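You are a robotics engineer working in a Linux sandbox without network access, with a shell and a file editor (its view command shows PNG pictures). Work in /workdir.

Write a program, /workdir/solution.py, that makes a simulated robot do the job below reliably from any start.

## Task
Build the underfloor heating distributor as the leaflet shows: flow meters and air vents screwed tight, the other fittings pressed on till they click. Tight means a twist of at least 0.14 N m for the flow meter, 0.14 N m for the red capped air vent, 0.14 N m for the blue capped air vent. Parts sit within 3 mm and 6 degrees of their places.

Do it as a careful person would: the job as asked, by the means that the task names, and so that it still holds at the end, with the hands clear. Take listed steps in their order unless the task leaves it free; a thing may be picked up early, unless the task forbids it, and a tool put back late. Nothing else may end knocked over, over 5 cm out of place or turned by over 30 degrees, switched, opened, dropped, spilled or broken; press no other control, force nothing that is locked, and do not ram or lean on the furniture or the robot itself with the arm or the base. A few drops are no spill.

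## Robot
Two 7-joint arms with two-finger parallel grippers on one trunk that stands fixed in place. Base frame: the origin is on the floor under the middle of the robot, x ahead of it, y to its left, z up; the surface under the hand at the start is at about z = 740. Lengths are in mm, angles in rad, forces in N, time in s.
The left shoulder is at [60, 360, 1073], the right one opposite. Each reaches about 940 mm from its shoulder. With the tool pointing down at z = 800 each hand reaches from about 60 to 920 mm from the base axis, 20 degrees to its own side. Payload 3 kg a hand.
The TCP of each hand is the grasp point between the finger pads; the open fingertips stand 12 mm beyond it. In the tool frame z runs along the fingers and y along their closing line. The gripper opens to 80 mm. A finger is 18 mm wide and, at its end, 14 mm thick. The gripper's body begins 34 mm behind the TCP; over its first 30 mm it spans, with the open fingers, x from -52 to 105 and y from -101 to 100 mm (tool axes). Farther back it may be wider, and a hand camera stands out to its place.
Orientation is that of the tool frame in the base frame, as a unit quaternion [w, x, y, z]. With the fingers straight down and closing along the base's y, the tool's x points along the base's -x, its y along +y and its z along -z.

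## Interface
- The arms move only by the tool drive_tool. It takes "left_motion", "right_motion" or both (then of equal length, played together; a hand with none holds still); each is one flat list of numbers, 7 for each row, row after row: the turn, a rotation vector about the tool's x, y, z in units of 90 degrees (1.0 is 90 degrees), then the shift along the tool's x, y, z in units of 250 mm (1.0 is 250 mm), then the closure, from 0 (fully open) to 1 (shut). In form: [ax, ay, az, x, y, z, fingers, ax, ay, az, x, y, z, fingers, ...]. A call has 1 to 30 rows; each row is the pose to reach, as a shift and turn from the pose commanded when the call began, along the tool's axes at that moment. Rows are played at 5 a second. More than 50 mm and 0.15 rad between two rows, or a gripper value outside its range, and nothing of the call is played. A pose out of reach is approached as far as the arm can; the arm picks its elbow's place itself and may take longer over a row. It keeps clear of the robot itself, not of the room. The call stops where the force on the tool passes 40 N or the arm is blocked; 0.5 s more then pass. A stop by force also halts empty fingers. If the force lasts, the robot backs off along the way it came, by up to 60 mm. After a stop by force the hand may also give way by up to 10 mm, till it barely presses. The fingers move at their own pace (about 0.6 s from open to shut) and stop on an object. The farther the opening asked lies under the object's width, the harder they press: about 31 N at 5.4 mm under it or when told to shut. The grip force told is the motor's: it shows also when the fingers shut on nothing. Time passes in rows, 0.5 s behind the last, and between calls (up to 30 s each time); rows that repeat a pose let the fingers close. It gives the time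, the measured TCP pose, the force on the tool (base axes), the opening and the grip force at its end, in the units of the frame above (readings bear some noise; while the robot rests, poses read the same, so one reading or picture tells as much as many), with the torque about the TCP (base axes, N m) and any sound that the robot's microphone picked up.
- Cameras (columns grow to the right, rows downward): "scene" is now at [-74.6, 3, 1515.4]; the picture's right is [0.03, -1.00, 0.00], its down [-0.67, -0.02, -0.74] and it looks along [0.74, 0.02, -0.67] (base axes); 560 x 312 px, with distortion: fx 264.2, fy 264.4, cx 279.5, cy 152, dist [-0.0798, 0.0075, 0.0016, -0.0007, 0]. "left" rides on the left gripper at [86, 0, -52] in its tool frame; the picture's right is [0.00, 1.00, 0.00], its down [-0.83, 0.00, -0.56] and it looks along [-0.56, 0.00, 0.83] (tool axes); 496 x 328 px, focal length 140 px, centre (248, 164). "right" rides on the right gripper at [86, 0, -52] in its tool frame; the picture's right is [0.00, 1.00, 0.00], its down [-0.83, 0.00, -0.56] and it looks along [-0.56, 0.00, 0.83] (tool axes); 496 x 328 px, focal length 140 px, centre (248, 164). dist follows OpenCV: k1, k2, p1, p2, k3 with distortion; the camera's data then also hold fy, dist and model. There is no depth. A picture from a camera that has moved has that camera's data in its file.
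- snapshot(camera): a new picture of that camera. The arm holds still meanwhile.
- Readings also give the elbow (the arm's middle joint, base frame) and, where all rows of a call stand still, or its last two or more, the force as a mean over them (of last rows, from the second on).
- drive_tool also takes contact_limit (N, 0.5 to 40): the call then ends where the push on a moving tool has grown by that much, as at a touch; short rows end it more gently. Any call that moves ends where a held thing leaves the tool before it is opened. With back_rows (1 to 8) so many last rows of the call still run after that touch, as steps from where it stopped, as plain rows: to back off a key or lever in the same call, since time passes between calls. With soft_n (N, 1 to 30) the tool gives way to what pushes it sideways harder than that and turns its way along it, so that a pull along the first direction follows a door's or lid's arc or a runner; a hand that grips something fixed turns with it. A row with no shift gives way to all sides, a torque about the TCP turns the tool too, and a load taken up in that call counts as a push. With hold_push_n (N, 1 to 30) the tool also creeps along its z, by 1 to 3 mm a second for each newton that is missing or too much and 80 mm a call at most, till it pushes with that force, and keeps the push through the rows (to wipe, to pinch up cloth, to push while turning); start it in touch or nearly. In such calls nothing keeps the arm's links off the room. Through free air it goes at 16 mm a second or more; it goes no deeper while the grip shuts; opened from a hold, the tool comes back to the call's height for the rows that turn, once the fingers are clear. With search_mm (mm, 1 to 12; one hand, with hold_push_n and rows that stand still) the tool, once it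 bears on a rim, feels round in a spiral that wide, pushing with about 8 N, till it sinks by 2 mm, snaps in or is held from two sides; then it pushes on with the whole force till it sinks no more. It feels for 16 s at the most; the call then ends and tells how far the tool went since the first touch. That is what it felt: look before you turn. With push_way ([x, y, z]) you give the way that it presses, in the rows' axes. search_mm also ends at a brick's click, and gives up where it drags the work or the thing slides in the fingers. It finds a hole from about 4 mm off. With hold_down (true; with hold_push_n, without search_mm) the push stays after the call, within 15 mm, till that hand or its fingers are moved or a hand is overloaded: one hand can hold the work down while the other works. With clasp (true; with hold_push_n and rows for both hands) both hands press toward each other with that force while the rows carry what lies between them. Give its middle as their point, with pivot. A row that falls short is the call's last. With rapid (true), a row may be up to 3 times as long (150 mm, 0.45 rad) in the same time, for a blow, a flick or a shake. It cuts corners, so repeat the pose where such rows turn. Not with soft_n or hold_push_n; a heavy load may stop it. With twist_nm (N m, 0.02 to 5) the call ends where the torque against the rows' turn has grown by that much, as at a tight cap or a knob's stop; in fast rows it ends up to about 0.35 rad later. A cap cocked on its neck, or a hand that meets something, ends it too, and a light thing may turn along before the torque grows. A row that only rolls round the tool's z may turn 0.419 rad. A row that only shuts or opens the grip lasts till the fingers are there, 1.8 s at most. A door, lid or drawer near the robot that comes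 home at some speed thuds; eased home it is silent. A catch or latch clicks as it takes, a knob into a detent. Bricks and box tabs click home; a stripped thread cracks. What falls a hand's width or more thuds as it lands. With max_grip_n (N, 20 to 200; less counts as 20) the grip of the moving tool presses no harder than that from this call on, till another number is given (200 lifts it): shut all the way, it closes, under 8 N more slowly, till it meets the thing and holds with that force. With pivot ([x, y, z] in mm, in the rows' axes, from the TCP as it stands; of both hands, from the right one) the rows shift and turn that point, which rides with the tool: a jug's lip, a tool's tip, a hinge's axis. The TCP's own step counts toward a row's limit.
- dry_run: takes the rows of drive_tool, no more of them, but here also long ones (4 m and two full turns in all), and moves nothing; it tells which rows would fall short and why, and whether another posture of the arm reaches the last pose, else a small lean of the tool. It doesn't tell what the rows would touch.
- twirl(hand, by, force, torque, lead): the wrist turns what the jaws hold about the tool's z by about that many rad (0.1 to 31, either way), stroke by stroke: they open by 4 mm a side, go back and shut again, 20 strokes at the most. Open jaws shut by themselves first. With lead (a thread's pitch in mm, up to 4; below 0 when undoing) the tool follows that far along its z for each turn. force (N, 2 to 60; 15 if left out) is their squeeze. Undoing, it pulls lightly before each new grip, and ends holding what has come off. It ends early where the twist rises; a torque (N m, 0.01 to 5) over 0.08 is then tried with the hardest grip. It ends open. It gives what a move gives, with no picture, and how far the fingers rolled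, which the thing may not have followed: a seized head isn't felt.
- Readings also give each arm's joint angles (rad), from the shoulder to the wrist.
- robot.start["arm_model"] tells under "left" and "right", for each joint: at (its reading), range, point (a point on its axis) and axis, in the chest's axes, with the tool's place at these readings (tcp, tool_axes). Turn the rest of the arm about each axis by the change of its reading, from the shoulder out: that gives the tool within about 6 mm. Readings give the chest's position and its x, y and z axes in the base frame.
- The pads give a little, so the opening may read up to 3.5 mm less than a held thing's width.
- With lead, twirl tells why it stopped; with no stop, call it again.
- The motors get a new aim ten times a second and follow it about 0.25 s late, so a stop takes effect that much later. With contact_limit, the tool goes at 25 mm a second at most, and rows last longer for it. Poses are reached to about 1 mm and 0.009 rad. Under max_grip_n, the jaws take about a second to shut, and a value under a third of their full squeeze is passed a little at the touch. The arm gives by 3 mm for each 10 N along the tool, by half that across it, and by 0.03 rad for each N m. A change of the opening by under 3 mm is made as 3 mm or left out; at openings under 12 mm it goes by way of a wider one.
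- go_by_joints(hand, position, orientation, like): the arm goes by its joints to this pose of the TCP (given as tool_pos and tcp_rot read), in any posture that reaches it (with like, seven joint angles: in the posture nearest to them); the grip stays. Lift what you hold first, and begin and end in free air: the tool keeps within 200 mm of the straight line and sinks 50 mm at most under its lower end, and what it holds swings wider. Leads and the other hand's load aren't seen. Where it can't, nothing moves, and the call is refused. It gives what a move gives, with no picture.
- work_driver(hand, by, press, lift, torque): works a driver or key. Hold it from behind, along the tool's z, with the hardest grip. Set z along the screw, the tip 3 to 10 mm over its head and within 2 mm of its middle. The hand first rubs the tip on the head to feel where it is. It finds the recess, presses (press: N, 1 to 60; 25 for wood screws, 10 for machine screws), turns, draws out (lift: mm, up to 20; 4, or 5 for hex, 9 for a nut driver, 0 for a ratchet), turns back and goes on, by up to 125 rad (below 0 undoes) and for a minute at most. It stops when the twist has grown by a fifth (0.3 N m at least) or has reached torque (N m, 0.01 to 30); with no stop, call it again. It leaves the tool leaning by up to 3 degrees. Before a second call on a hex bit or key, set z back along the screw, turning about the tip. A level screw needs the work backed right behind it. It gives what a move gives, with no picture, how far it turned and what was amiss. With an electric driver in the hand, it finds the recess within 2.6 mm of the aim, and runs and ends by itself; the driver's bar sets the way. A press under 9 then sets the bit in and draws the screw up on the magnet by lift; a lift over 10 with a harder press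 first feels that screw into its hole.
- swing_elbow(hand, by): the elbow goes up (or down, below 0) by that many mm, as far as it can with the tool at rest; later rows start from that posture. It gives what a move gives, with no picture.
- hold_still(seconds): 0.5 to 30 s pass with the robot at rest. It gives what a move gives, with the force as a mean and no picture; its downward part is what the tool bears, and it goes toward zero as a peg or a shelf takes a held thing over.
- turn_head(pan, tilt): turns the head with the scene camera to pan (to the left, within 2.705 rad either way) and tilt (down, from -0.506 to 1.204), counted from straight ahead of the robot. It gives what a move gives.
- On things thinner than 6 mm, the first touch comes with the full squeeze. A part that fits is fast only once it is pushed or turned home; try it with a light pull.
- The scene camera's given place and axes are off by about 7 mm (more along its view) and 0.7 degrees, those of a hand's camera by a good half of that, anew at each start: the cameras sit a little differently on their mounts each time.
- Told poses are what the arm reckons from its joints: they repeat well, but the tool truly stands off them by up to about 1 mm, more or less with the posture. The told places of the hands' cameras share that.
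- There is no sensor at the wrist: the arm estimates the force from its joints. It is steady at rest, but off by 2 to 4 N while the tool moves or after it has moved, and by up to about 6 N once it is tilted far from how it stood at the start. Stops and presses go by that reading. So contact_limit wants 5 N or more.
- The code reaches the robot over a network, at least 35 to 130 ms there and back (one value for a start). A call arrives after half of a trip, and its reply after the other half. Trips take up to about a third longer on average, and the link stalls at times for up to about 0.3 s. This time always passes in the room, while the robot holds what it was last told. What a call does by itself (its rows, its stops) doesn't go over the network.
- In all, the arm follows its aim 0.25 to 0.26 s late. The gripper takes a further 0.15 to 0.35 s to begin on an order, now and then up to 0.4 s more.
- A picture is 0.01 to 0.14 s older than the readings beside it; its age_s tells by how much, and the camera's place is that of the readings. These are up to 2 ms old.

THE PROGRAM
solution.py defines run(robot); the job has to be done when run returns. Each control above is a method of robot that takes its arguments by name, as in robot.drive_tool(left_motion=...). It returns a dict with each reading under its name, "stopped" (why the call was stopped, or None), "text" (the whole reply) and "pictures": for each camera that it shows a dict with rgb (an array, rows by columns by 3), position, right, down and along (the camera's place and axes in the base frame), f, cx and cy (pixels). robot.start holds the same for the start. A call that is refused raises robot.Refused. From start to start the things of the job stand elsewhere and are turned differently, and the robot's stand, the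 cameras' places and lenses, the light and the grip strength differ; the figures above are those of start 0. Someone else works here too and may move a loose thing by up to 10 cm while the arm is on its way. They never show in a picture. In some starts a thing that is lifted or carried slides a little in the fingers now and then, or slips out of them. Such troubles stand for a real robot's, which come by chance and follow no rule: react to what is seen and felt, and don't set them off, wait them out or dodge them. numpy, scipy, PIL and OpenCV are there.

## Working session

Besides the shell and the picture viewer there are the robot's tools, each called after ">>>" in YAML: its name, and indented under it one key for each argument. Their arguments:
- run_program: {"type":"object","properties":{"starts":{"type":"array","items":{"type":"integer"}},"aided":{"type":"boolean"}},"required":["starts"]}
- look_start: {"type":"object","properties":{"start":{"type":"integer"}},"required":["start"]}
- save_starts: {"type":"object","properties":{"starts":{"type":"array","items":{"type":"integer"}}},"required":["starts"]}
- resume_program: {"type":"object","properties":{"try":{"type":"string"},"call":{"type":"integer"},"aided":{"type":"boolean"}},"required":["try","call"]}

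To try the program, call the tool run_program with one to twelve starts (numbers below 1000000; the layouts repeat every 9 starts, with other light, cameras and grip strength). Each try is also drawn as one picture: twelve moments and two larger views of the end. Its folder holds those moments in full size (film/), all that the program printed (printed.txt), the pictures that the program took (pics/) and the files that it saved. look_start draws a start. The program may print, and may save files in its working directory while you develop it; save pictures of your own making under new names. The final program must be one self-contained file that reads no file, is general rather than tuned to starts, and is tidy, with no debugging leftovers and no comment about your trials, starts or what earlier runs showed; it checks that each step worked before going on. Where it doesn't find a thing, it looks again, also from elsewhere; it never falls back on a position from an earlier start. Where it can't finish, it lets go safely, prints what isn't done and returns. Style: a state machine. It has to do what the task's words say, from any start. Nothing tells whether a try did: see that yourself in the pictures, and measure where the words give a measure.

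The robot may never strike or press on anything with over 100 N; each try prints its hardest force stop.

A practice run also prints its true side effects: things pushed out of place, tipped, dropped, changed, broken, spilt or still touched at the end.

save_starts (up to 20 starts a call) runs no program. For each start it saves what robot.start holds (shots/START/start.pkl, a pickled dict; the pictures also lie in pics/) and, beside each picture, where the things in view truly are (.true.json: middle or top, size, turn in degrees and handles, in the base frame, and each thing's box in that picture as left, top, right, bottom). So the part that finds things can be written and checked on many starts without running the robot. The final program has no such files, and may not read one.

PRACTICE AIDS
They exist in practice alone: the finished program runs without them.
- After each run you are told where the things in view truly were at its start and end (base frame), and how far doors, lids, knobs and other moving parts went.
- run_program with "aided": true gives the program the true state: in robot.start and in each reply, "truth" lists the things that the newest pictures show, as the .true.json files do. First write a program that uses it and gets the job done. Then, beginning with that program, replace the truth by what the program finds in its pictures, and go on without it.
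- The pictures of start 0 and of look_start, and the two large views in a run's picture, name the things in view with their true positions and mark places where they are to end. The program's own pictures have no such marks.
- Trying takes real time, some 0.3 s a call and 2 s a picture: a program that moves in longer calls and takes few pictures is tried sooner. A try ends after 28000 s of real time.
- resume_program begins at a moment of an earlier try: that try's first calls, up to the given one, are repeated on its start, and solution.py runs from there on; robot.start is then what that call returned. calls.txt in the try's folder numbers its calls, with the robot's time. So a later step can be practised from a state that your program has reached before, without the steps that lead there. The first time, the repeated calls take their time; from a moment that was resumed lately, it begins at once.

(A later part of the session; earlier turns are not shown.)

```bash
cd /workdir; cat dev/src/60_machine.py
```

```text
# ---------------------------------------------------------------- the state machine

# Poses of the left hand, mirrored for the right: x, y, height over the table, yaw, lean and roll.
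SURVEY_POSES = ((560, 260, 160, 0, 0, 0), (760, 130, 190, 0, 10, 0), (760, 400, 180, 0, 10, 0),
                (720, 330, 160, 70, 0, 0), (720, 260, 160, -80, 0, 0), (560, 200, 140, -70, -20, 0),
                (520, 180, 120, 0, -25, 0), (520, 280, 130, 0, 0, 25), (520, 160, 130, 0, 0, -25),
                (560, 220, 120, 60, 15, 0))
PARKED = (450, 480, 210, 0, 0, 0)
TABLE = 740.0                   # about; the cameras measure it
PITCH, TWIST = 2.0, 0.22        # of the threads; the twist in N m at which a stroke ends
MOST_MOVES = 12                 # for one slot

State = Enum("State", "SURVEY PLAN AIM PICK CARRY LAY INSERT PRESS SCREW RELEASE CHECK FIND RECOVER INSPECT END")


class Hopeless(Exception):
    """The job cannot be finished."""


def aligned(place, hold, seat, kind):
    """The tool's pose near a planned one that puts a held part squarely into its seat."""
    rot = swing((place @ hold).rot[:, 2], seat.rot[:, 2]) @ place.rot
    if not kind.round:
        rot = turn("z", wrap(seat.yaw - (Pose(place.pos, rot) @ hold).yaw, 180)) @ rot
    return Pose(seat.pos - rot @ hold.pos, rot)


def pecks(kind):
    """Shifts and turns with which to try a seat again."""
    if kind is KINDS["bar"]:
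        return [(vec(x, y, 0), yaw) for y in (0, 1.8, -1.8)
                for x, yaw in ((0, 0), (1.3, 0), (-1.3, 0), (0, 0.8), (0, -0.8))]
    return [(turn("z", angle) @ vec(radius, 0, 0), 0) for radius, count in ((0, 1), (1.4, 6), (2.8, 10))
            for angle in np.arange(count) * 360 / count]


class Builder:
    """Each state is the method of its name, and gives the next state."""

    def __init__(self, robot):
        self.robot, self.world = robot, World(TABLE)
        self.hands = {side: Hand(robot, side) for side in SIGN}
        self.hand = None            # the one at work; the other is parked
        self.move = self.seat = self.taken = None
        self.tries, self.tries_left = [], MOST_MOVES

    def run(self, state=State.SURVEY):
        try:
            while state is not State.END:
                state = self.step(state)
        except Hopeless as reason:
            print(f"Giving up: {reason}.")
        self.withdraw()
        undone = [slot.name for slot in self.world.slots if not slot.filled] if self.world.board else ["everything"]
        print(f"Not fitted: {', '.join(undone)}." if undone else "The distributor is built.")

    def step(self, state):
        try:
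            return getattr(self, state.name.lower())()
        except (Trouble, self.robot.Refused) as trouble:
            print(f"{state.name}: {trouble}")
            self.spend_try()
            return State.RECOVER

    def spend_try(self):
        self.tries_left -= 1
        if self.tries_left < 0:
            raise Hopeless("too many tries have failed")

    def withdraw(self):
        for hand in self.hands.values():
            try:
                if hand.part:
                    self.put_down()
                hand.travel(self.world, self.stance(hand, PARKED), 80)
            except (Trouble, self.robot.Refused) as trouble:
                print(f"Withdrawing: {trouble}")

    def stance(self, hand, values):
        x, y, height, yaw, lean, roll = values
        sign = SIGN[hand.side]
        return Pose(vec(x, sign * y, self.world.table + height), tool(sign * yaw, lean, sign * roll))

    def take(self, side):
        """Makes one hand the working one."""
        if self.hand and self.hand.side != side:
            self.hand.travel(self.world, self.stance(self.hand, PARKED), 80)
        self.hand = self.hands[side]
        return self.hand

    def look_round(self, side, stances):
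        hand, views = self.take(side), []
        for values in stances:
            hand.travel(self.world, self.stance(hand, values), 80)
            views.append(hand.look())
        return views

    # ---- looking

    def survey(self):
        views, tables = [], []
        for side, hand in self.hands.items():
            own = self.look_round(side, SURVEY_POSES)
            hand.mount, table = calibrate(own, self.world.table)
            for view in own:
                view.correct(hand.mount)
            views, tables = views + own, tables + [table]
        self.world.table = float(np.mean(tables))
        self.world.find_board(views)
        self.world.find_missing(views)
        return State.PLAN

    def find(self):
        """Looks for missing parts near where they last were, and then all over the table."""
        world = self.world
        x, y, _ = world.missing[0].middle
        side = "left" if y > world.board.pos[1] else "right"
        x, y = np.clip(x, 540, 800), np.clip(SIGN[side] * y, 20, 480)
        views = self.look_round(side, ((x - 20, y + 110, 170, -55, 5, 0), (x - 70, y, 170, 0, 5, 0),
                                       (x - 30, max(y - 110, 30), 170, 45, 0, 0)))
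        for side in (side, *(other for other in SIGN if other != side), None):
            world.review(views)
            world.find_missing(views)
            if not world.missing:
                return State.PLAN
            if side:
                views += self.look_round(side, SURVEY_POSES[:6])
        raise Hopeless(f"the {world.missing[0].name} is nowhere to be seen")

    def inspect(self):
        return State.END

    # ---- choosing

    def plan(self):
        world = self.world
        if world.missing:
            return State.FIND
        slot = next((slot for slot in world.slots if not slot.filled), None)
        if slot is None:
            return State.INSPECT
        parts = sorted((part for part in world.loose if part.name == slot.name),
                       key=lambda part: (not stands(part), apart(part.pos, slot.seat.pos)))
        self.move = self.bar_move(slot, parts[0]) if slot.name in BARS else self.part_move(slot, parts)
        if self.move is None:
            raise Hopeless(f"no way to take the {slot.name} to its place")
        self.take(self.move.side)
        return State.AIM if self.move.slot else State.PICK

    def bar_move(self, slot, bar):
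        """Takes a bar to its seat, or first a part out of its way."""
        if not stands(bar):
            return None
        for move, blockers in bar_moves(self.world, slot, bar):
            blockers += [part for part in shut_in(self.world) if part not in blockers]
            move = self.clearing_move(blockers) if blockers else self.best([move])
            if move:
                return move
        return None

    def part_move(self, slot, parts):
        """Takes a part to a slot; failing that to a better spot; failing that, makes room around it."""
        slots = [other for other in self.world.slots if other.name == "clamp" == slot.name and not other.filled]
        moves = [move for slot in slots or [slot] for part in parts if stands(part)
                 for move in fitting_moves(self.world, slot, part)]
        return self.best(moves) or self.clearing_move(parts)

    def clearing_move(self, parts):
        """Sets one of these parts aside, or else the nearest neighbour that can be taken."""
        def gap(other):
            return min(apart(other.middle, part.middle) for part in parts)

        others = [other for other in self.world.loose if other not in parts and other.name not in BARS]
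        for part in parts + sorted((other for other in others if gap(other) < 140), key=gap):
            slot = min((slot for slot in self.world.slots if slot.name == part.name and not slot.filled),
                       key=lambda slot: apart(slot.seat.pos, part.pos))
            for moves in aside_moves(self.world, part, slot):
                move = self.best(moves)
                if move:
                    return move
        return None

    def best(self, moves):
        """The best of these moves that the arm itself agrees to."""
        for move in sorted(moves, key=lambda move: -move.score)[:12]:
            hand, high = self.hands[move.side], self.world.table + 170
            corners = [hand.pose, move.pick.at_height(high), move.pick, move.pick.at_height(high),
                       move.place.at_height(high), move.place]
            poses = []
            for start, goal in zip(corners, corners[1:]):
                half = (waypoint(start) + waypoint(goal)) / 2
                poses += [Pose(half[:3], tool(*half[3:])), goal]
            if hand.can_reach(poses):
                return move
        return None

    # ---- taking and carrying

    def aim(self):
        """Measures the seat with the empty hand, held as it will be when it brings the part."""
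        slot = self.move.slot
        views = self.hand.look_twice(self.world, self.move.place, 60)
        near = None if slot.name in BARS else (slot.seat.pos, 40)
        fit = settle(slot.base, views, SLIDE + LIFT, self.world.things, near)
        if fit.share < 0.3 or fit.points < 10:
            raise Trouble(f"the seat of the {slot.name} is not to be seen")
        self.seat = fit.pose @ slot.offset
        return State.PICK

    def pick(self):
        world, hand, move, part = self.world, self.hand, self.move, self.move.part
        is_bar = part.name in BARS
        opening = BAR_OPENING if is_bar else move.width + SPARE
        if stands(part):
            hand.travel(world, backed(rocked(move.pick, ROCKING), 70) if is_bar else move.pick, opening)
            views = [hand.look()]
        else:
            views = hand.look_twice(world, move.pick, opening)
        world.review(views)
        if world.missing:
            return State.FIND
        if is_bar:
            goal = rocked(move.pick, ROCKING)
            touched = hand.feel(goal, way=-goal.rot[:, 2])
        elif ease(world, world.terrain(), hand.side, move.pick, opening) == -np.inf:
            self.spend_try()
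            return State.PLAN
        else:
            touched = hand.feel(move.pick)
        if touched:
            raise Trouble(f"the fingers met something on their way to the {part.name}")
        views.append(hand.look())
        fit = world.refit(part, views[-1:], 200)
        if fit.share < 0.35 or apart(fit.pose.middle, part.middle) > 3.5:
            world.lose(part)
            raise Trouble(f"the {part.name} has been moved")
        if is_bar:
            part.put(fit.pose)
            self.grip_bar()
        else:
            self.grip_part(views)
        self.taken = hand.pose
        return State.CARRY

    def grip_part(self, views):
        hand, move, part = self.hand, self.move, self.move.part
        ways_off = FREE if not stands(part) else SLIDE + LIFT + ([] if kind_of(part).round else SPIN)
        seen = settle(part, views, ways_off, self.world.things).pose
        hand.jaws(0, max_grip_n=200)
        if abs(hand.opening - move.width + 0.7) > 2.5:
            hand.jaws(move.width + SPARE)
            raise Trouble(f"the fingers did not close squarely on the {part.name}")
        hold = hand.pose.inverse() @ seen       # the pads then square the part up and centre it
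        middle = (hold @ move.grip).place(PAD * UP)
        hold = hold.turned(swing((hold @ move.grip).rot[:, 1], vec(0, 1, 0)), middle).shifted(vec(0, -middle[1], 0))
        hand.part, hand.hold, hand.width = part, hold, move.width

    def grip_bar(self):
        """Shuts on a bar's edges and rocks the tool till the bar has rolled flat between the pads."""
        hand, move = self.hand, self.move
        hand.jaws(0, max_grip_n=200)
        for _ in range(4):
            hand.play([rocked(move.pick, angle * ROCKING) for angle in (0.5, 0, 0.5, 1, 0.5, 0)])
            if hand.opening < move.width + 1:
                break
        if abs(hand.opening - move.width) > 1.5:
            hand.play([hand.pose] * 8, np.linspace(hand.opening, BAR_OPENING, 8))
            raise Trouble(f"the {move.part.name} does not lie flat between the pads")
        hand.part, hand.hold, hand.width = move.part, move.place.inverse() @ move.slot.seat, move.width
        hand.play(stepped([waypoint(hand.pose), waypoint(move.pick.shifted(3 * UP))], 5))

    def target(self):
        """The tool's pose with the held part in its seat."""
        return aligned(self.move.place, self.hand.hold, self.seat, kind_of(self.move.part))

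    def carry(self):
        if self.move.slot is None:
            self.hand.travel(self.world, self.move.place)
            return State.LAY
        self.hand.travel(self.world, self.target())
        self.hand.log = ""
        if self.move.part.name in BARS:
            self.look_in_hand()
        self.tries = pecks(kind_of(self.move.part))
        return State.INSERT

    def look_in_hand(self):
        """Measures how the held part has slid or tipped between the pads."""
        hand, part = self.hand, self.hand.part
        view, (x, y, z) = hand.look(), hand.pose.rot.T
        ways_off = [np.r_[x, 0, 0, 0], np.r_[z, 0, 0, 0], np.r_[0, 0, 0, y]]
        if part.name in BARS:
            ways_off.append(np.r_[0, 0, 0, 0.3 * UP])
        others = [thing for thing in self.world.things if thing is not part]
        fits = [settle(Thing(part.name, part.shifted(-sag * UP)), [view], ways_off, others, (hand.pose.pos, 200),
                       (6, 4, 2.5, 1.5)) for sag in (0, 7, 14)]
        fit = max(fits, key=lambda fit: fit.share)
        if fit.share < 0.35:
            raise Trouble(f"the {part.name} is not to be made out between the fingers")
        hand.hold = hand.pose.inverse() @ fit.pose
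        part.put(fit.pose)

    def lay(self):
        self.put_down(self.move.place)
        self.hand.travel(self.world, self.hand.pose)
        self.world.review([self.hand.look()])
        return State.PLAN

    def put_down(self, place=None):
        """Lowers the held part till it stands and lets go; with no place given, where it was taken from."""
        hand, part = self.hand, self.hand.part
        if place is None:
            place = self.taken
            hand.travel(self.world, place)
        hand.feel(place.shifted(-1.5 * UP), slow=8)
        hand.let_go(hand.width + SPARE)
        if part.tilt < 25:
            height = self.world.table + (REST_HEIGHT if part.name in BARS else 0)
            part.put(part.turned(swing(part.rot[:, 2], UP), part.pos).at_height(height))

    # ---- fitting

    def rise(self):
        """How high the held part's foot stands over its seat."""
        return self.hand.pose.pos[2] - self.target().pos[2]

    def insert(self):
        """Lowers the part onto its seat; where it stands on a rim, looks and then tries a little to the side."""
        hand, part, kind = self.hand, self.move.part, kind_of(self.move.part)
        rim = BAR_TOP if part.name in BARS else 10
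        if not self.tries:
            raise Trouble(f"the {part.name} does not go into its place")
        shift, yaw = self.tries.pop(0)
        goal = self.target().turned(turn("z", yaw), self.seat.pos).shifted(shift)
        if self.rise() < rim + 3:
            hand.play(stepped([waypoint(hand.pose), waypoint(hand.pose.shifted((rim + 3 - self.rise()) * UP))], 5))
        hand.feel(goal.shifted(-3 * UP), slow=rim + 7)
        if self.rise() > kind.entered and (len(self.tries) == len(pecks(kind)) - 1 or self.rise() > rim + 3):
            before = self.target()
            hand.play([hand.pose.shifted(3 * UP)] * 2)
            self.look_in_hand()
            if np.linalg.norm(self.target().pos - before.pos) > 0.7 and len(self.tries) > 5:
                self.tries[:2] = [(0 * UP, 0)]
        if self.rise() > kind.entered:
            return State.INSERT
        return State.RELEASE if part.name in BARS else State.SCREW if kind.screwed else State.PRESS

    def press(self):
        hand = self.hand
        for force in (28, 38):
            if "snap" not in hand.log:
                hand.feel(hand.pose.shifted(-26 * UP), force, slow=26)
        return State.RELEASE if "snap" in hand.log else State.INSERT

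    def screw(self):
        """Turns the part stroke by stroke, till three strokes in a row end at the twist of a tight one."""
        world, hand, part = self.world, self.hand, self.move.part
        wide, axis, entry = release_opening(part, hand.width), part.pos, hand.pose
        spins = np.arange(-60, 61, 5)
        sweep = combined([Pose(self.seat.pos, turn("z", spin)) for spin in spins], [self.target().shifted(-self.seat.pos)])
        free = np.isfinite(ease(world, world.terrain(part), hand.side, sweep, wide)[0])
        first = 5 * np.cumprod(free[spins > 0]).sum()
        last = -5 * np.cumprod(free[spins < 0][::-1]).sum()
        turned, stalls, spin = 0.0, 0, 0.0
        while stalls < 3:
            if turned > 6 * 360:
                raise Trouble(f"the {part.name} does not get tight")
            start, sink = hand.pose, (1.2 if turned < 60 else 0) + PITCH * (spin - last) / 360
            shares = np.linspace(0, 1, int((spin - last) / 7) + 2)[1:]
            stroke = [start.turned(turn("z", share * (last - spin)), axis).shifted(-share * sink * UP) for share in shares]
            stalls = 0 if hand.play(stroke, twist_nm=TWIST) else stalls + 1
            reached = spin + wrap(hand.pose.yaw - start.yaw)
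            turned += spin - reached
            if stalls < 3:
                level = entry.at_height(hand.pose.pos[2])
                hand.part = None
                back = [level.turned(turn("z", angle), axis)
                        for angle in np.linspace(reached, first, int((first - reached) / 7) + 2)[1:]]
                hand.play([hand.pose] + back, wide)
                hand.play(back[-1:] * 3, [wide, 0, 0], max_grip_n=200)
                hand.part, spin = part, first
        return State.RELEASE

    def release(self):
        hand, part = self.hand, self.move.part
        hand.let_go(hand.width + 18 if part.name in BARS else release_opening(part, hand.width))
        part.put(Pose(self.seat.pos, part.rot if part.name == "clamp" else self.seat.rot))
        hand.travel(self.world, hand.pose)
        return State.CHECK

    def check(self):
        """Looks whether the part sits where it should."""
        world, slot, part = self.world, self.move.slot, self.move.part
        fit = settle(part, [self.hand.look()], LIFT + ([1] if part.name in BARS else []), world.things)
        if fit.share < 0.35:
            world.lose(part)
        elif abs(fit.pose.pos[2] - self.seat.pos[2]) > 2.5:
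            part.put(fit.pose)
        else:
            world.loose.remove(part)
            slot.part.put(slot.seat.shifted(fit.pose.pos - self.seat.pos if part.name in BARS else 0).at_height(slot.seat.pos[2]))
            slot.filled, self.tries_left = True, MOST_MOVES
            return State.PLAN
        raise Trouble(f"the {part.name} does not sit in its place")

    def recover(self):
        """Frees the working hand and looks what has changed."""
        world, hand = self.world, self.hand
        if world.board is None:
            return State.SURVEY
        if hand.part and hand.opening < hand.width - 6 or hand.part and "left the tool" in hand.stopped:
            world.lose(hand.part)
            hand.let_go(hand.width + SPARE)
        elif hand.part:
            self.put_down()
        hand.travel(world, hand.pose)
        if not world.missing:
            world.review([hand.look()])
        return State.PLAN


def run(robot):
    Builder(robot).run()
```

```bash
cd /workdir; cat dev/load.py; cat dev/t12.py
```

```text
import glob,pickle,os,sys,time
for _f in sorted(glob.glob('/workdir/dev/src/*.py')): exec(compile(open(_f).read(),_f,'exec'))
np.set_printoptions(precision=2,suppress=True,linewidth=200)
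SETS=sorted(glob.glob('/workdir/runs/02[02]_start*'),key=lambda d:int(d.split('start')[1]))
def raw(f):
    r=pickle.load(open(f,'rb')); h=list(r['pictures'])[0]; return r,h
def mounts(d):
    fn=d+'/mounts.pk'
    if not os.path.exists(fn):
        out={}
        for h in SIGN:
            fs=sorted(glob.glob(d+'/*_survey.pkl')) or sorted(glob.glob(d+'/%s*.pkl'%h[0]))
            vs=[View(r['pictures'][h],np.zeros(6)) for r,g in map(raw,fs) if g==h]
            t=time.time(); out[h]=calibrate(vs,740.); print(d[-12:],h,out[h][0],round(out[h][1],2),getattr(calibrate,'info',0),round(time.time()-t,1))
        pickle.dump(out,open(fn,'wb'))
    return pickle.load(open(fn,'rb'))
def load(f):
    r,h=raw(f); m=mounts(os.path.dirname(f))[h]; v=View(r['pictures'][h],m[0]); v.table=m[1]; v.hand=h; v.truth=r.get('truth',[]); v.name=f
    st=r['state']; q=st[h+'_tcp_rot']; v.tp=vec(*st[h+'_tool_pos']); v.tR=Rotation.from_quat([*q[1:],q[0]]).as_matrix(); v.opening=st[h+'_opening']
    if 'dress' in globals(): dress(v)
    return v
def short(n):
    for k,s in (('clamp','clamp'),('flow','flow meter'),('actuator','actuator')):
        if k in n: return s
    for k,s in (('bar','bar'),('vent','vent'),('thermo','thermometer'),('wheel','wheel')):
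        if k in n: return n.split()[0]+' '+s
def true_things(v,z=None):
    out=[]
    for t in v.truth:
        n=short(t['name'])
        if n is None or t['tilt']>3: continue
        R=turn('z',t['yaw']+90); p=vec(*t['centre'][:2],t['foot_top_z'][0])
        if 'bar' in n: p=p+vec(0,0,18)-R@vec(0,22.5,0)
        out.append(Thing(n,Pose(p+(v.table-740)*UP,R)))
    return out
def dress(v):
    v.fingers=[Thing('finger',Pose(v.tp+s*v.opening/2*v.tR[:,1],v.tR@np.diag([s,s,1.]))) for s in (1,-1)]
def draw(v,things,box=None,s=4,others=(),size=None):
    im=np.ascontiguousarray(v.rgb[...,::-1]); im=(255*(im/255.)**.8).astype(np.uint8)
    if box is None:
        c=np.vstack([v.project(t.place(t.shape.corners))[0] for t in things]); box=np.r_[np.maximum(c.min(0)-8,0),np.minimum(c.max(0)+8,[495,327])].astype(int)
    x0,y0,x1,y1=box
    if size: s=size/max(x1-x0,y1-y0,1)
    M=np.float32([[-s,0,s*x1],[0,-s,s*y1]]); out=cv2.warpAffine(im,M,(size,size) if size else (int(s*(x1-x0)),int(s*(y1-y0))),flags=cv2.INTER_CUBIC)
    for t in things:
        P,px,w,i,o=outline(t,v,[u for u in others if u is not t and not (u.name==t.name and apart(u.pos,t.pos)<12)])
        if not len(P): continue
        d=edge_offsets(v,px,w,i,o,2.5)
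        for p,n,e in zip(px,w,d):
            cv2.circle(out,tuple(np.int32(M@np.r_[p,1])),1,(0,255,0) if np.isfinite(e) else (255,0,255),-1)
            if np.isfinite(e): cv2.line(out,tuple(np.int32(M@np.r_[p,1])),tuple(np.int32(M@np.r_[p+e*n,1])),(0,255,255))
    return out
def montage(ims,cols,fn='/workdir/v/a.png'):
    H=max(i.shape[0] for i in ims);W=max(i.shape[1] for i in ims); o=np.zeros((-(-len(ims)//cols)*H,cols*W,3),np.uint8)
    for k,i in enumerate(ims): o[k//cols*H:k//cols*H+i.shape[0],k%cols*W:k%cols*W+i.shape[1]]=i
    cv2.imwrite(fn,o)
exec(open('load.py').read())
import itertools
def world_of(d):
    fn=d+'/world.pk'
    V=[load(f) for f in sorted(glob.glob(d+'/*_survey.pkl'))]
    w=World(np.mean([v.table for v in V]))
    if os.path.exists(fn):
        b,L=pickle.load(open(fn,'rb')); w.board=Thing('board',Pose(*b)); w.slots=leaflet(w.board); w.loose=[Thing(n,Pose(p,R)) for n,p,R in L]
        w.rests=[Thing('rest',t.at_height(w.table)) for t in w.loose if t.name in BARS]
    else:
        w.find_board(V); w.find_missing(V); assert not w.missing,[m.name for m in w.missing]
        pickle.dump(((w.board.pos,w.board.rot),[(t.name,t.pos,t.rot) for t in w.loose]),open(fn,'wb'))
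    return w
class FakeHand:
    def __init__(s,side): s.side=side; s.pose=Pose(vec(450,480*SIGN[side],950),DOWN)
    def can_reach(s,p): return True
    def travel(s,*a): pass
if __name__=='__main__':
  for d in [SETS[int(a)] for a in sys.argv[1:]]:
    t0=time.time(); w=world_of(d); B=Builder.__new__(Builder); B.world=w; B.hands={s:FakeHand(s) for s in SIGN}; B.hand=None; print(d,round(time.time()-t0,1))
    for k in range(40):
        t0=time.time()
        try: st=B.plan()
        except Hopeless as e: print('HOPELESS',e); break
        if st is State.INSPECT: break
        m=B.move; print('%-5s %-16s %s %s -> %s %s %s sc %.1f  %.1fs'%(m.side,m.part.name,m.pick.pos.round(),tool_angles(m.pick.rot).round(),m.place.pos.round(),tool_angles(m.place.rot).round(),'' if m.slot else 'ASIDE',m.score,time.time()-t0))
        if m.slot: w.loose.remove(m.part); m.slot.filled=True
        else: m.part.put(m.place@m.grip.inverse())
```

View /workdir/start0/pics/000_scene.png

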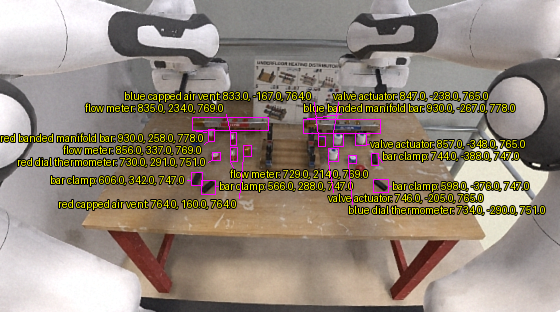

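```bash
cd /workdir; ls runs | tr '\n' ' '; df -h . | tail -1; du -sh runs/025_start0; grep -n "MOVE\|rise\|TROUBLE" runs/025_start0/log.txt | head -50 | cut -c1-200
```

```text
002_start1 003_start0 004_start0 005_start0 006_start0 007_start0 008_start0 009_start0 010_start0 011_start0 012_start0 013_start0 014_start0 015_start0 016_start0 017_start0 018_start0 019_start0 020_start1 020_start2 021_start1 022_start10 022_start3 022_start4 022_start5 022_start6 022_start7 022_start8 022_start9 023_start0 024_start10 024_start8 024_start9 025_start0 /dev/vda        252G  3.7G   78G   5% /
1.3G	runs/025_start0
44:   69.8 c42 PLAN     MOVE right actuator [ 847.1 -237.7  739.9] tilt 0.0 yaw 124.6 pick [ 846.3 -238.   775.3][19.6 15.  -0. ] place [ 582.  -175.   775.3][15. 15.  0.] ASIDE score 9.4
65:   99.1 c53 PLAN     MOVE right blue vent [ 833.1 -165.9  739.9] tilt 0.0 yaw -139.0 pick [ 833.  -166.8  774.3][86. 15.  0.] place [582.3 -85.5 774.3][60. 15.  0.] ASIDE score 5.5
87:  123.0 c65 PLAN     MOVE left red vent [763.3 161.3 739.9] tilt 0.0 yaw 37.6 pick [763.3 161.3 770.4][-52.4  -0.    0. ] place [582.6 125.3 770.4][-45.  -0.   0.] ASIDE score 9.9
109:  146.2 c77 PLAN     MOVE right blue bar [ 930.  -289.5  765.9] tilt 0.0 yaw -0.4 pick [ 926.5 -266.6  788.2][-82.2 -13.8  31. ] place [709.7  -1.7 803.1][-90. -16.   0.] slot score -10.7
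141:  176.6 c94 INSERT   rise 30.0 off [-1.  -0.5] tries 13
145:  183.3 c96 INSERT   rise 0.2 off [ 0.1 -0.3] tries 12
175:  192.6 c121 PLAN     MOVE left flow meter [835.4 235.3 739.9] tilt 0.0 yaw 107.6 pick [834.8 235.9 781.3][-42.4  15.    0. ] place [542.1  35.9 781.3][-45.  15.   0.] ASIDE score 9.4
196:  211.2 c132 PLAN     MOVE left red bar [930.3 235.6 765.9] tilt 0.0 yaw 0.1 pick [926.8 263.4 787.9][ 78.7 -18.9 -31.9] place [805.7   3.2 830.9][ 90. -22.  -0.] slot score -11.9
228:  242.4 c149 INSERT   rise 23.0 off [0.3 1.1] tries 14
232:  248.9 c151 INSERT   rise -0.7 off [0.7 0.3] tries 13
242:  256.9 c156 PLAN     MOVE right clamp [ 744.8 -386.8  739.9] tilt 0.0 yaw -5.7 pick [ 744.2 -386.8  758.4][-5.7 10.   0. ] place [ 805.2 -112.6  859.4][ 0. 10.  0.] slot score 6.6
263:  278.1 c167 INSERT   rise 0.1 off [1.2 0.4] tries 16
266:  281.4 c168 PRESS    rise -1.1
276:  287.9 c173 PLAN     MOVE left clamp [605.1 343.1 739.9] tilt 0.0 yaw 176.5 pick [604.2 343.2 758.3][-3.5 15.  -0. ] place [804.8  63.4 859.3][ 0. 15.  0.] slot score 5.8
297:  311.3 c184 INSERT   rise -0.2 off [ 0.9 -0.7] tries 16
300:  314.7 c185 PRESS    rise -1.1
309:  317.8 c189 PLAN     MOVE left clamp [565.7 288.5 739.9] tilt 0.0 yaw 146.3 pick [565.7 288.5 756.9][-33.7  -0.    0. ] place [709.7  63.3 829.9][ 0. -0.  0.] slot score 5.0
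330:  336.4 c200 INSERT   rise -0.1 off [ 1.1 -0.2] tries 16
333:  339.5 c201 PRESS    rise -0.9
343:  346.1 c206 PLAN     MOVE right clamp [ 598.6 -375.9  739.9] tilt 0.0 yaw 38.2 pick [ 598.6 -375.9  756.9][38.2 -0.   0. ] place [ 709.8 -112.7  829.9][ 0. -0.  0.] slot score 3.3
364:  367.0 c217 INSERT   rise -0.4 off [0.3 0.2] tries 16
367:  370.3 c218 PRESS    rise -1.6
376:  374.0 c222 PLAN     MOVE right flow meter [542.4  34.3 739.9] tilt 0.0 yaw 104.9 pick [540.9  33.4 785.9][29.9 30.   0. ] place [804.2 -25.3 885.9][30. 30.  0.] slot score 5.9
397:  392.8 c233 INSERT   rise 5.7 off [-0.4  0.2] tries 16
433:  501.6 c267 SCREW    rise 3.8
455:  509.2 c284 PLAN     MOVE left flow meter [727.8 215.  739.9] tilt 0.0 yaw 57.3 pick [727.8 215.  786.4][-62.7  -0.    0. ] place [582.6 215.3 786.4][-60.  -0.   0.] ASIDE score 9.7
488:  525.7 c307 PLAN     MOVE left flow meter [582.5 216.1 739.9] tilt 0.0 yaw 60.1 pick [582.5 216.1 781.4][15.1 -0.   0. ] place [582.6 215.3 781.4][15. -0.  0.] ASIDE score 9.9
521:  541.0 c330 PLAN     MOVE left flow meter [582.4 215.4 739.9] tilt 0.0 yaw 60.1 pick [582.4 215.4 781.4][-59.9  -0.   -0. ] place [582.6 215.3 781.4][-60.  -0.   0.] ASIDE score 9.9
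554:  556.6 c353 PLAN     MOVE left flow meter [581.6 214.7 739.9] tilt 0.0 yaw 59.7 pick [581.6 214.7 781.4][14.7  0.   0. ] place [582.6 215.3 781.4][15. -0.  0.] ASIDE score 9.9
587:  572.2 c376 PLAN     MOVE left flow meter [582.7 215.8 739.9] tilt 0.0 yaw 59.8 pick [582.7 215.8 781.4][-60.2  -0.   -0. ] place [582.6 215.3 781.4][-60.  -0.   0.] ASIDE score 9.9
620:  587.7 c399 PLAN     MOVE left flow meter [582.7 214.3 739.9] tilt 0.0 yaw 59.9 pick [582.7 214.3 781.4][-45.1  -0.    0. ] place [582.6 215.3 781.4][-45.  -0.   0.] ASIDE score 9.9
653:  601.7 c422 PLAN     MOVE left flow meter [582.4 215.1 739.9] tilt 0.0 yaw 60.2 pick [582.4 215.1 781.4][15.2 -0.   0. ] place [582.6 215.3 781.4][15. -0.  0.] ASIDE score 9.9
686:  616.6 c445 PLAN     MOVE left flow meter [582.4 215.8 739.9] tilt 0.0 yaw 59.8 pick [582.4 215.8 781.4][-30.2   0.    0. ] place [582.6 215.3 781.4][-30.  -0.   0.] ASIDE score 9.9
719:  631.9 c468 PLAN     MOVE left flow meter [582.2 214.8 739.9] tilt 0.0 yaw 60.0 pick [582.2 214.8 781.4][-60.  -0.  -0.] place [582.6 215.3 781.4][-60.  -0.   0.] ASIDE score 9.9
752:  646.4 c491 PLAN     MOVE left flow meter [581.9 215.6 739.9] tilt 0.0 yaw 60.2 pick [581.9 215.6 781.4][-14.8  -0.    0. ] place [582.6 215.3 781.4][-15.  -0.   0.] ASIDE score 9.9
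785:  661.3 c514 PLAN     MOVE left flow meter [582.3 215.8 739.9] tilt 0.0 yaw 59.7 pick [582.3 215.8 781.4][-60.3  -0.   -0. ] place [582.6 215.3 781.4][-60.  -0.   0.] ASIDE score 9.9
818:  676.4 c537 PLAN     MOVE left flow meter [582.2 215.2 739.9] tilt 0.0 yaw 59.8 pick [582.2 215.2 781.4][14.8 -0.   0. ] place [582.6 215.3 781.4][15. -0.  0.] ASIDE score 9.9
851:  692.1 c560 PLAN     MOVE left flow meter [583.5 216.1 739.9] tilt 0.0 yaw 60.1 pick [583.5 216.1 781.4][15.1 -0.   0. ] place [582.6 215.3 781.4][15. -0.  0.] ASIDE score 9.9
884:  705.5 c583 PLAN     MOVE left flow meter [583.3 216.2 739.9] tilt 0.0 yaw 60.1 pick [583.3 216.2 781.4][15.1 -0.   0. ] place [582.6 215.3 781.4][15. -0.  0.] ASIDE score 9.9
917:  719.2 c606 PLAN     MOVE left flow meter [583.  215.8 739.9] tilt 0.0 yaw 59.6 pick [583.  215.8 781.4][-30.4  -0.    0. ] place [582.6 215.3 781.4][-30.  -0.   0.] ASIDE score 9.9
950:  734.3 c629 PLAN     MOVE left flow meter [582.9 215.1 739.9] tilt 0.0 yaw 59.9 pick [582.9 215.1 781.4][14.9 -0.   0. ] place [582.6 215.3 781.4][15. -0.  0.] ASIDE score 9.9
983:  749.1 c652 PLAN     MOVE left flow meter [583.1 215.6 739.9] tilt 0.0 yaw 59.8 pick [583.1 215.6 781.4][-15.2   0.    0. ] place [582.6 215.3 781.4][-15.  -0.   0.] ASIDE score 9.9
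1016:  763.6 c675 PLAN     MOVE left flow meter [582.8 214.9 739.9] tilt 0.0 yaw 59.8 pick [582.8 214.9 781.4][-0.2 -0.   0. ] place [582.6 215.3 781.4][ 0. -0.  0.] ASIDE score 9.9
1049:  777.6 c698 PLAN     MOVE left flow meter [582.9 215.3 739.9] tilt 0.0 yaw 60.2 pick [582.9 215.3 781.4][-59.8  -0.   -0. ] place [582.6 215.3 781.4][-60.  -0.   0.] ASIDE score 9.9
1082:  793.0 c721 PLAN     MOVE left flow meter [583.1 214.8 739.9] tilt 0.0 yaw 60.0 pick [583.1 214.8 781.4][-60.  -0.  -0.] place [582.6 215.3 781.4][-60.  -0.   0.] ASIDE score 9.9
1115:  807.0 c744 PLAN     MOVE left flow meter [582.4 216.9 739.9] tilt 0.0 yaw 60.1 pick [582.4 216.9 781.4][15.1 -0.   0. ] place [582.6 215.3 781.4][15. -0.  0.] ASIDE score 9.9
1148:  823.1 c767 PLAN     MOVE left flow meter [583.  216.3 739.9] tilt 0.0 yaw 59.9 pick [583.  216.3 781.4][-60.1  -0.   -0. ] place [582.6 215.3 781.4][-60.  -0.   0.] ASIDE score 9.9
1181:  838.6 c790 PLAN     MOVE left flow meter [582.1 215.1 739.9] tilt 0.0 yaw 59.7 pick [582.1 215.1 781.4][-60.3  -0.   -0. ] place [582.6 215.3 781.4][-60.  -0.   0.] ASIDE score 9.9
1214:  852.5 c813 PLAN     MOVE left flow meter [583.1 215.6 739.9] tilt 0.0 yaw 59.8 pick [583.1 215.6 781.4][14.8 -0.   0. ] place [582.6 215.3 781.4][15. -0.  0.] ASIDE score 9.9
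1247:  868.0 c836 PLAN     MOVE left flow meter [582.1 215.5 739.9] tilt 0.0 yaw 60.1 pick [582.1 215.5 781.4][-59.9  -0.   -0. ] place [582.6 215.3 781.4][-60.  -0.   0.] ASIDE score 9.9
```

```bash
cd /workdir; sed -n '109,150p;196,236p' runs/025_start0/log.txt | cut -c1-260
```

```text
  146.2 c77 PLAN     MOVE right blue bar [ 930.  -289.5  765.9] tilt 0.0 yaw -0.4 pick [ 926.5 -266.6  788.2][-82.2 -13.8  31. ] place [709.7  -1.7 803.1][-90. -16.   0.] slot score -10.7
  146.2 c77 PLAN     -> AIM cpu 0.6
  151.3 c78 AIM         drive r 22  [664.3  -1.  826.9] [-89.7 -16.    0.1] o 60.1 F [0.0, -0.2, -1.0] Tz -0.16 
  151.3 c79 AIM         look 30 blue banded ma [930.0, -267.0] z748.0 tilt 0 yaw -90.0
  153.0 c80 AIM         drive r 5  [710.   -3.  825.7] [-90.3 -16.   -0.5] o 60.1 F [-2.4, 0.2, -1.3] Tz -0.15 
  153.0 c81 AIM         look 31 blue banded ma [930.0, -267.0] z748.0 tilt 0 yaw -90.0
  153.0 c81 AIM            fit board [757.5 -24.7 739.9] tilt 0.0 yaw 0.0 moved [-0.3 -0.  -0. ] n 408 share 0.70 2
  153.0 c81 AIM      -> PICK cpu 0.1
  156.5 c82 PICK        drive r 13  [ 891.9 -269.9  849.2] [-88.5  -3.5  30.3] o 63.1 F [2.0, 0.3, 0.8] Tz 0.11 
  156.5 c83 PICK        look 32 blue banded ma [930.0, -267.0] z748.0 tilt 0 yaw -90.0
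  156.5 c83 PICK           fit blue bar [ 930.2 -289.9  765.9] tilt 0.0 yaw 0.4 moved [ 0.2 -0.3  0. ] n 361 share 0.79 1
  160.6 c84 PICK        drive r 8 {'contact_limit': 8.0} [ 925.2 -266.3  788.6] [-87.5  -3.5  30.3] o 63.1 F [0.8, 1.3, -0.7] Tz 0.07 
  160.6 c85 PICK        look 33 blue banded ma [930.0, -267.0] z748.0 tilt 0 yaw -90.0
  160.6 c85 PICK           fit blue bar [ 929.4 -289.3  765.9] tilt 0.0 yaw 0.2 moved [-0.8  0.5  0. ] n 194 share 0.55 1
  162.7 c86 PICK        drive r 2 {'max_grip_n': 200} [ 926.4 -265.7  796.3] [-87.6  -3.6  30.1] o 36.8 F [-1.9, 0.8, 8.9] Tz -0.17 
  164.7 c87 PICK        drive r 6  [ 926.8 -267.   796.7] [-81.3 -13.3  31.3] o 35.1 F [-4.6, -0.1, 21.1] Tz 0.06 
  166.5 c88 PICK        drive r 6  [ 928.1 -266.3  786.4] [-81.5 -13.2  31.3] o 32.0 F [4.6, 2.0, 15.7] Tz 0.24 
  167.5 c89 PICK        drive r 2  [ 924.6 -266.6  786.1] [-81.6 -14.2  30.9] o 32.0 F [5.5, 2.3, 12.3] Tz -0.13 
  167.5 c89 PICK     hold [-28.4   0.   16. ] planned [-27.9  -8.   13.9]
  167.5 c89 PICK     -> CARRY cpu 0.2
  171.9 c90 CARRY       drive r 19  [709.2  -1.4 856.8] [-90.1 -16.4  -0.5] o 32.0 F [-0.9, 0.5, -7.6] Tz -0.16 
  171.9 c91 CARRY       look 34 blue banded ma [709.0, -1.0] z825.0 tilt 1 yaw -90.0
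  171.9 c91 CARRY          fit blue bar [709.7 -22.  841.2] tilt 2.4 yaw 1.6 moved [0.7 2.2 7.8] n 96 share 0.62 1
  171.9 c91 CARRY          fit blue bar [709.  -25.7 831.6] tilt 3.5 yaw 0.0 moved [ 0.  -1.5  5.2] n 134 share 0.21 1
  171.9 c91 CARRY          fit blue bar [709. -25. 820.] tilt 0.7 yaw -0.1 moved [-0.  -0.9  0.6] n 178 share 0.01 1
  171.9 c91 CARRY    -> INSERT cpu 0.2
  175.6 c92 INSERT      drive r 24 {'contact_limit': 8.0} [708.4  -3.8 821.2] [-91.3 -13.6  -0.2] o 32.0 F [-0.9, -0.4, -5.6] Tz 0.21 ["stopped in row 12 (right hand): the force on the tool changed by as much as was asked; the commanded pose now lies on the ro
  176.6 c93 INSERT      drive r 2  [708.4  -3.4 823.7] [-91.3 -14.6   0.1] o 32.0 F [0.6, -0.7, -8.0] Tz 0.51 
  176.6 c94 INSERT      look 35 blue banded ma [709.0, -3.0] z786.0 tilt 2 yaw -91.0
  176.6 c94 INSERT         fit blue bar [708.2 -25.6 810.5] tilt 1.7 yaw -0.6 moved [-0.3 -1.2  1.7] n 88 share 0.85 1
  176.6 c94 INSERT         fit blue bar [708.3 -25.2 809.7] tilt 0.9 yaw -0.5 moved [-0.3 -0.7  7.9] n 100 share 0.72 1
  176.6 c94 INSERT         fit blue bar [708.  -25.4 801.7] tilt 2.8 yaw -0.9 moved [-0.5 -0.9  6.9] n 125 share 0.30 1
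  176.6 c94 INSERT   rise 30.0 off [-1.  -0.5] tries 13
  176.6 c94 INSERT   -> INSERT cpu 0.1
  177.7 c95 INSERT      drive r 2  [709.1  -3.2 829. ] [-91.8 -14.5   0.3] o 32.0 F [1.4, 0.5, -8.3] Tz 0.15 
  183.3 c96 INSERT      drive r 23 {'contact_limit': 8.0} [709.5  -3.2 793.9] [-90.2 -16.3   0.1] o 32.0 F [-1.5, -0.8, -4.3] Tz 0.04 ["stopped in row 23 (right hand): the force on the tool changed by as much as was asked; the commanded pose now lies on the ro
  183.3 c96 INSERT   rise 0.2 off [ 0.1 -0.3] tries 12
  183.3 c96 INSERT   -> RELEASE cpu 0.0
  184.6 c97 RELEASE     drive r 2  [708.9  -3.2 794. ] [-90.7 -16.3  -0. ] o 50.1 F [-1.0, 0.0, -1.0] Tz -0.07 
  186.2 c98 RELEASE     drive r 5  [709.3  -2.8 843. ] [-90.7 -15.9  -0.2] o 50.1 F [-0.4, -0.1, -1.3] Tz -0.28 
  186.2 c98 RELEASE  -> CHECK cpu 0.1
  186.2 c99 CHECK       look 36 blue banded ma [710.0, -2.0] z762.0 tilt 0 yaw -90.0
  211.2 c132 PLAN     MOVE left red bar [930.3 235.6 765.9] tilt 0.0 yaw 0.1 pick [926.8 263.4 787.9][ 78.7 -18.9 -31.9] place [805.7   3.2 830.9][ 90. -22.  -0.] slot score -11.9
  211.2 c132 PLAN     -> AIM cpu 0.6
  217.3 c133 AIM         drive l 24  [760.6   3.5 852.9] [ 89.8 -22.1  -0.1] o 60.1 F [1.6, 1.4, 0.6] Tz -0.07 
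  217.3 c134 AIM         look 40 red banded man [930.0, 258.0] z748.0 tilt 0 yaw -90.0
  219.7 c135 AIM         drive l 5  [806.3   1.4 844.9] [ 90.1 -21.9  -0.1] o 60.1 F [0.6, 0.3, 2.2] Tz -0.14 
  219.7 c136 AIM         look 41 red banded man [930.0, 258.0] z748.0 tilt 0 yaw -90.0
  219.7 c136 AIM            fit board [757.1 -24.7 740.5] tilt 0.0 yaw 0.0 moved [-0.6 -0.1  0.6] n 509 share 0.65 2
  219.7 c136 AIM      -> PICK cpu 0.2
  223.0 c137 PICK        drive l 12  [891.7 275.9 847.1] [ 85.3  -8.8 -30. ] o 63.1 F [0.1, 0.7, 1.3] Tz 0.03 
  223.0 c138 PICK        look 42 red banded man [930.0, 258.0] z748.0 tilt 0 yaw -90.0
  223.0 c138 PICK           fit red bar [929.6 235.6 765.9] tilt 0.0 yaw -0.2 moved [-0.7 -0.   0. ] n 394 share 0.78 1
  227.1 c139 PICK        drive l 8 {'contact_limit': 8.0} [926.6 262.3 788.8] [ 84.6  -8.5 -30.6] o 63.1 F [0.2, -0.4, 1.9] Tz 0.17 
  227.1 c140 PICK        look 43 red banded man [930.0, 258.0] z748.0 tilt 0 yaw -90.0
  227.1 c140 PICK           fit red bar [929.1 235.2 765.9] tilt 0.0 yaw -0.1 moved [-0.6 -0.4  0. ] n 263 share 0.84 1
  229.1 c141 PICK        drive l 2 {'max_grip_n': 200} [927.1 261.9 796.4] [ 84.7  -8.6 -30.5] o 36.7 F [-5.2, -0.2, 13.4] Tz 0.1 
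  230.9 c142 PICK        drive l 6  [926.6 263.3 795.5] [ 78.4 -17.7 -32.2] o 35.1 F [-5.1, 0.3, 22.6] Tz 0.05 
  233.2 c143 PICK        drive l 6  [928.6 262.8 787.7] [ 77.9 -19.3 -32.4] o 32.1 F [5.0, -1.1, 19.5] Tz -0.1 
  233.9 c144 PICK        drive l 1  [924.7 263.2 787.4] [ 78.8 -19.4 -32.2] o 32.0 F [6.8, -0.9, 15.9] Tz 0.28 
  233.9 c144 PICK     hold [17.2  0.  31.7] planned [18.   8.  29.7]
  233.9 c144 PICK     -> CARRY cpu 0.1
  237.7 c145 CARRY       drive l 16  [803.    3.1 879.5] [ 90.4 -22.1   1. ] o 32.0 F [0.3, 1.1, -5.6] Tz -0.08 
  237.7 c146 CARRY       look 44 red banded man [803.0, -2.0] z844.0 tilt 1 yaw -90.0
  237.7 c146 CARRY          fit red bar [802.3 -25.1 863.6] tilt 0.9 yaw -0.9 moved [-0.3 -0.4  7. ] n 154 share 0.66 1
  237.7 c146 CARRY          fit red bar [802.3 -26.2 861.9] tilt 2.5 yaw -1.0 moved [-0.3 -1.5 12.3] n 174 share 0.53 1
  237.7 c146 CARRY          fit red bar [802.5 -26.7 849.3] tilt 3.5 yaw -0.5 moved [-0.1 -2.   6.7] n 216 share 0.10 1
  237.7 c146 CARRY    -> INSERT cpu 0.2
  241.4 c147 INSERT      drive l 24 {'contact_limit': 8.0} [805.9   4.6 846.7] [ 90.2 -21.9  -0.2] o 32.0 F [4.7, -0.4, -3.7] Tz -0.37 ["stopped in row 13 (left hand): the force on the tool changed by as much as was asked; the commanded pose now lies on the ro
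  242.4 c148 INSERT      drive l 2  [805.5   4.8 847.6] [ 89.9 -22.2  -0.3] o 32.0 F [8.3, -1.4, -6.6] Tz -0.67 
  242.4 c149 INSERT      look 45 red banded man [805.0, -1.0] z811.0 tilt 1 yaw -90.0
  242.4 c149 INSERT         fit red bar [805.2 -23.4 831.2] tilt 0.6 yaw -0.7 moved [ 0.1  0.  -0.5] n 177 share 0.66 1
  242.4 c149 INSERT         fit red bar [805.2 -23.4 831.2] tilt 0.6 yaw -0.7 moved [0.  0.1 6.5] n 177 share 0.66 1
  242.4 c149 INSERT         fit red bar [805.2 -23.9 830.5] tilt 0.7 yaw -0.6 moved [ 0.  -0.5 12.8] n 191 share 0.62 1
  242.4 c149 INSERT   rise 23.0 off [0.3 1.1] tries 14
  242.4 c149 INSERT   -> INSERT cpu 0.2
  243.8 c150 INSERT      drive l 3  [805.3   4.1 862.3] [ 90.9 -21.9  -0.1] o 32.0 F [1.2, 0.3, -6.0] Tz -0.07 
  248.9 c151 INSERT      drive l 23 {'contact_limit': 8.0} [805.9   4.  823.9] [ 90.3 -22.9  -0. ] o 32.0 F [-0.1, 1.1, 0.1] Tz -0.29 
  248.9 c151 INSERT   rise -0.7 off [0.7 0.3] tries 13
  248.9 c151 INSERT   -> RELEASE cpu 0.0
  250.5 c152 RELEASE     drive l 2  [806.5   3.4 822. ] [ 90.8 -22.9  -0.1] o 50.1 F [0.6, 1.3, 2.2] Tz -0.13 
  252.1 c153 RELEASE     drive l 5  [806.    3.7 872.1] [ 90.8 -22.8   0. ] o 50.1 F [1.6, 1.6, 1.0] Tz -0.01 
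  252.1 c153 RELEASE  -> CHECK cpu 0.1
```

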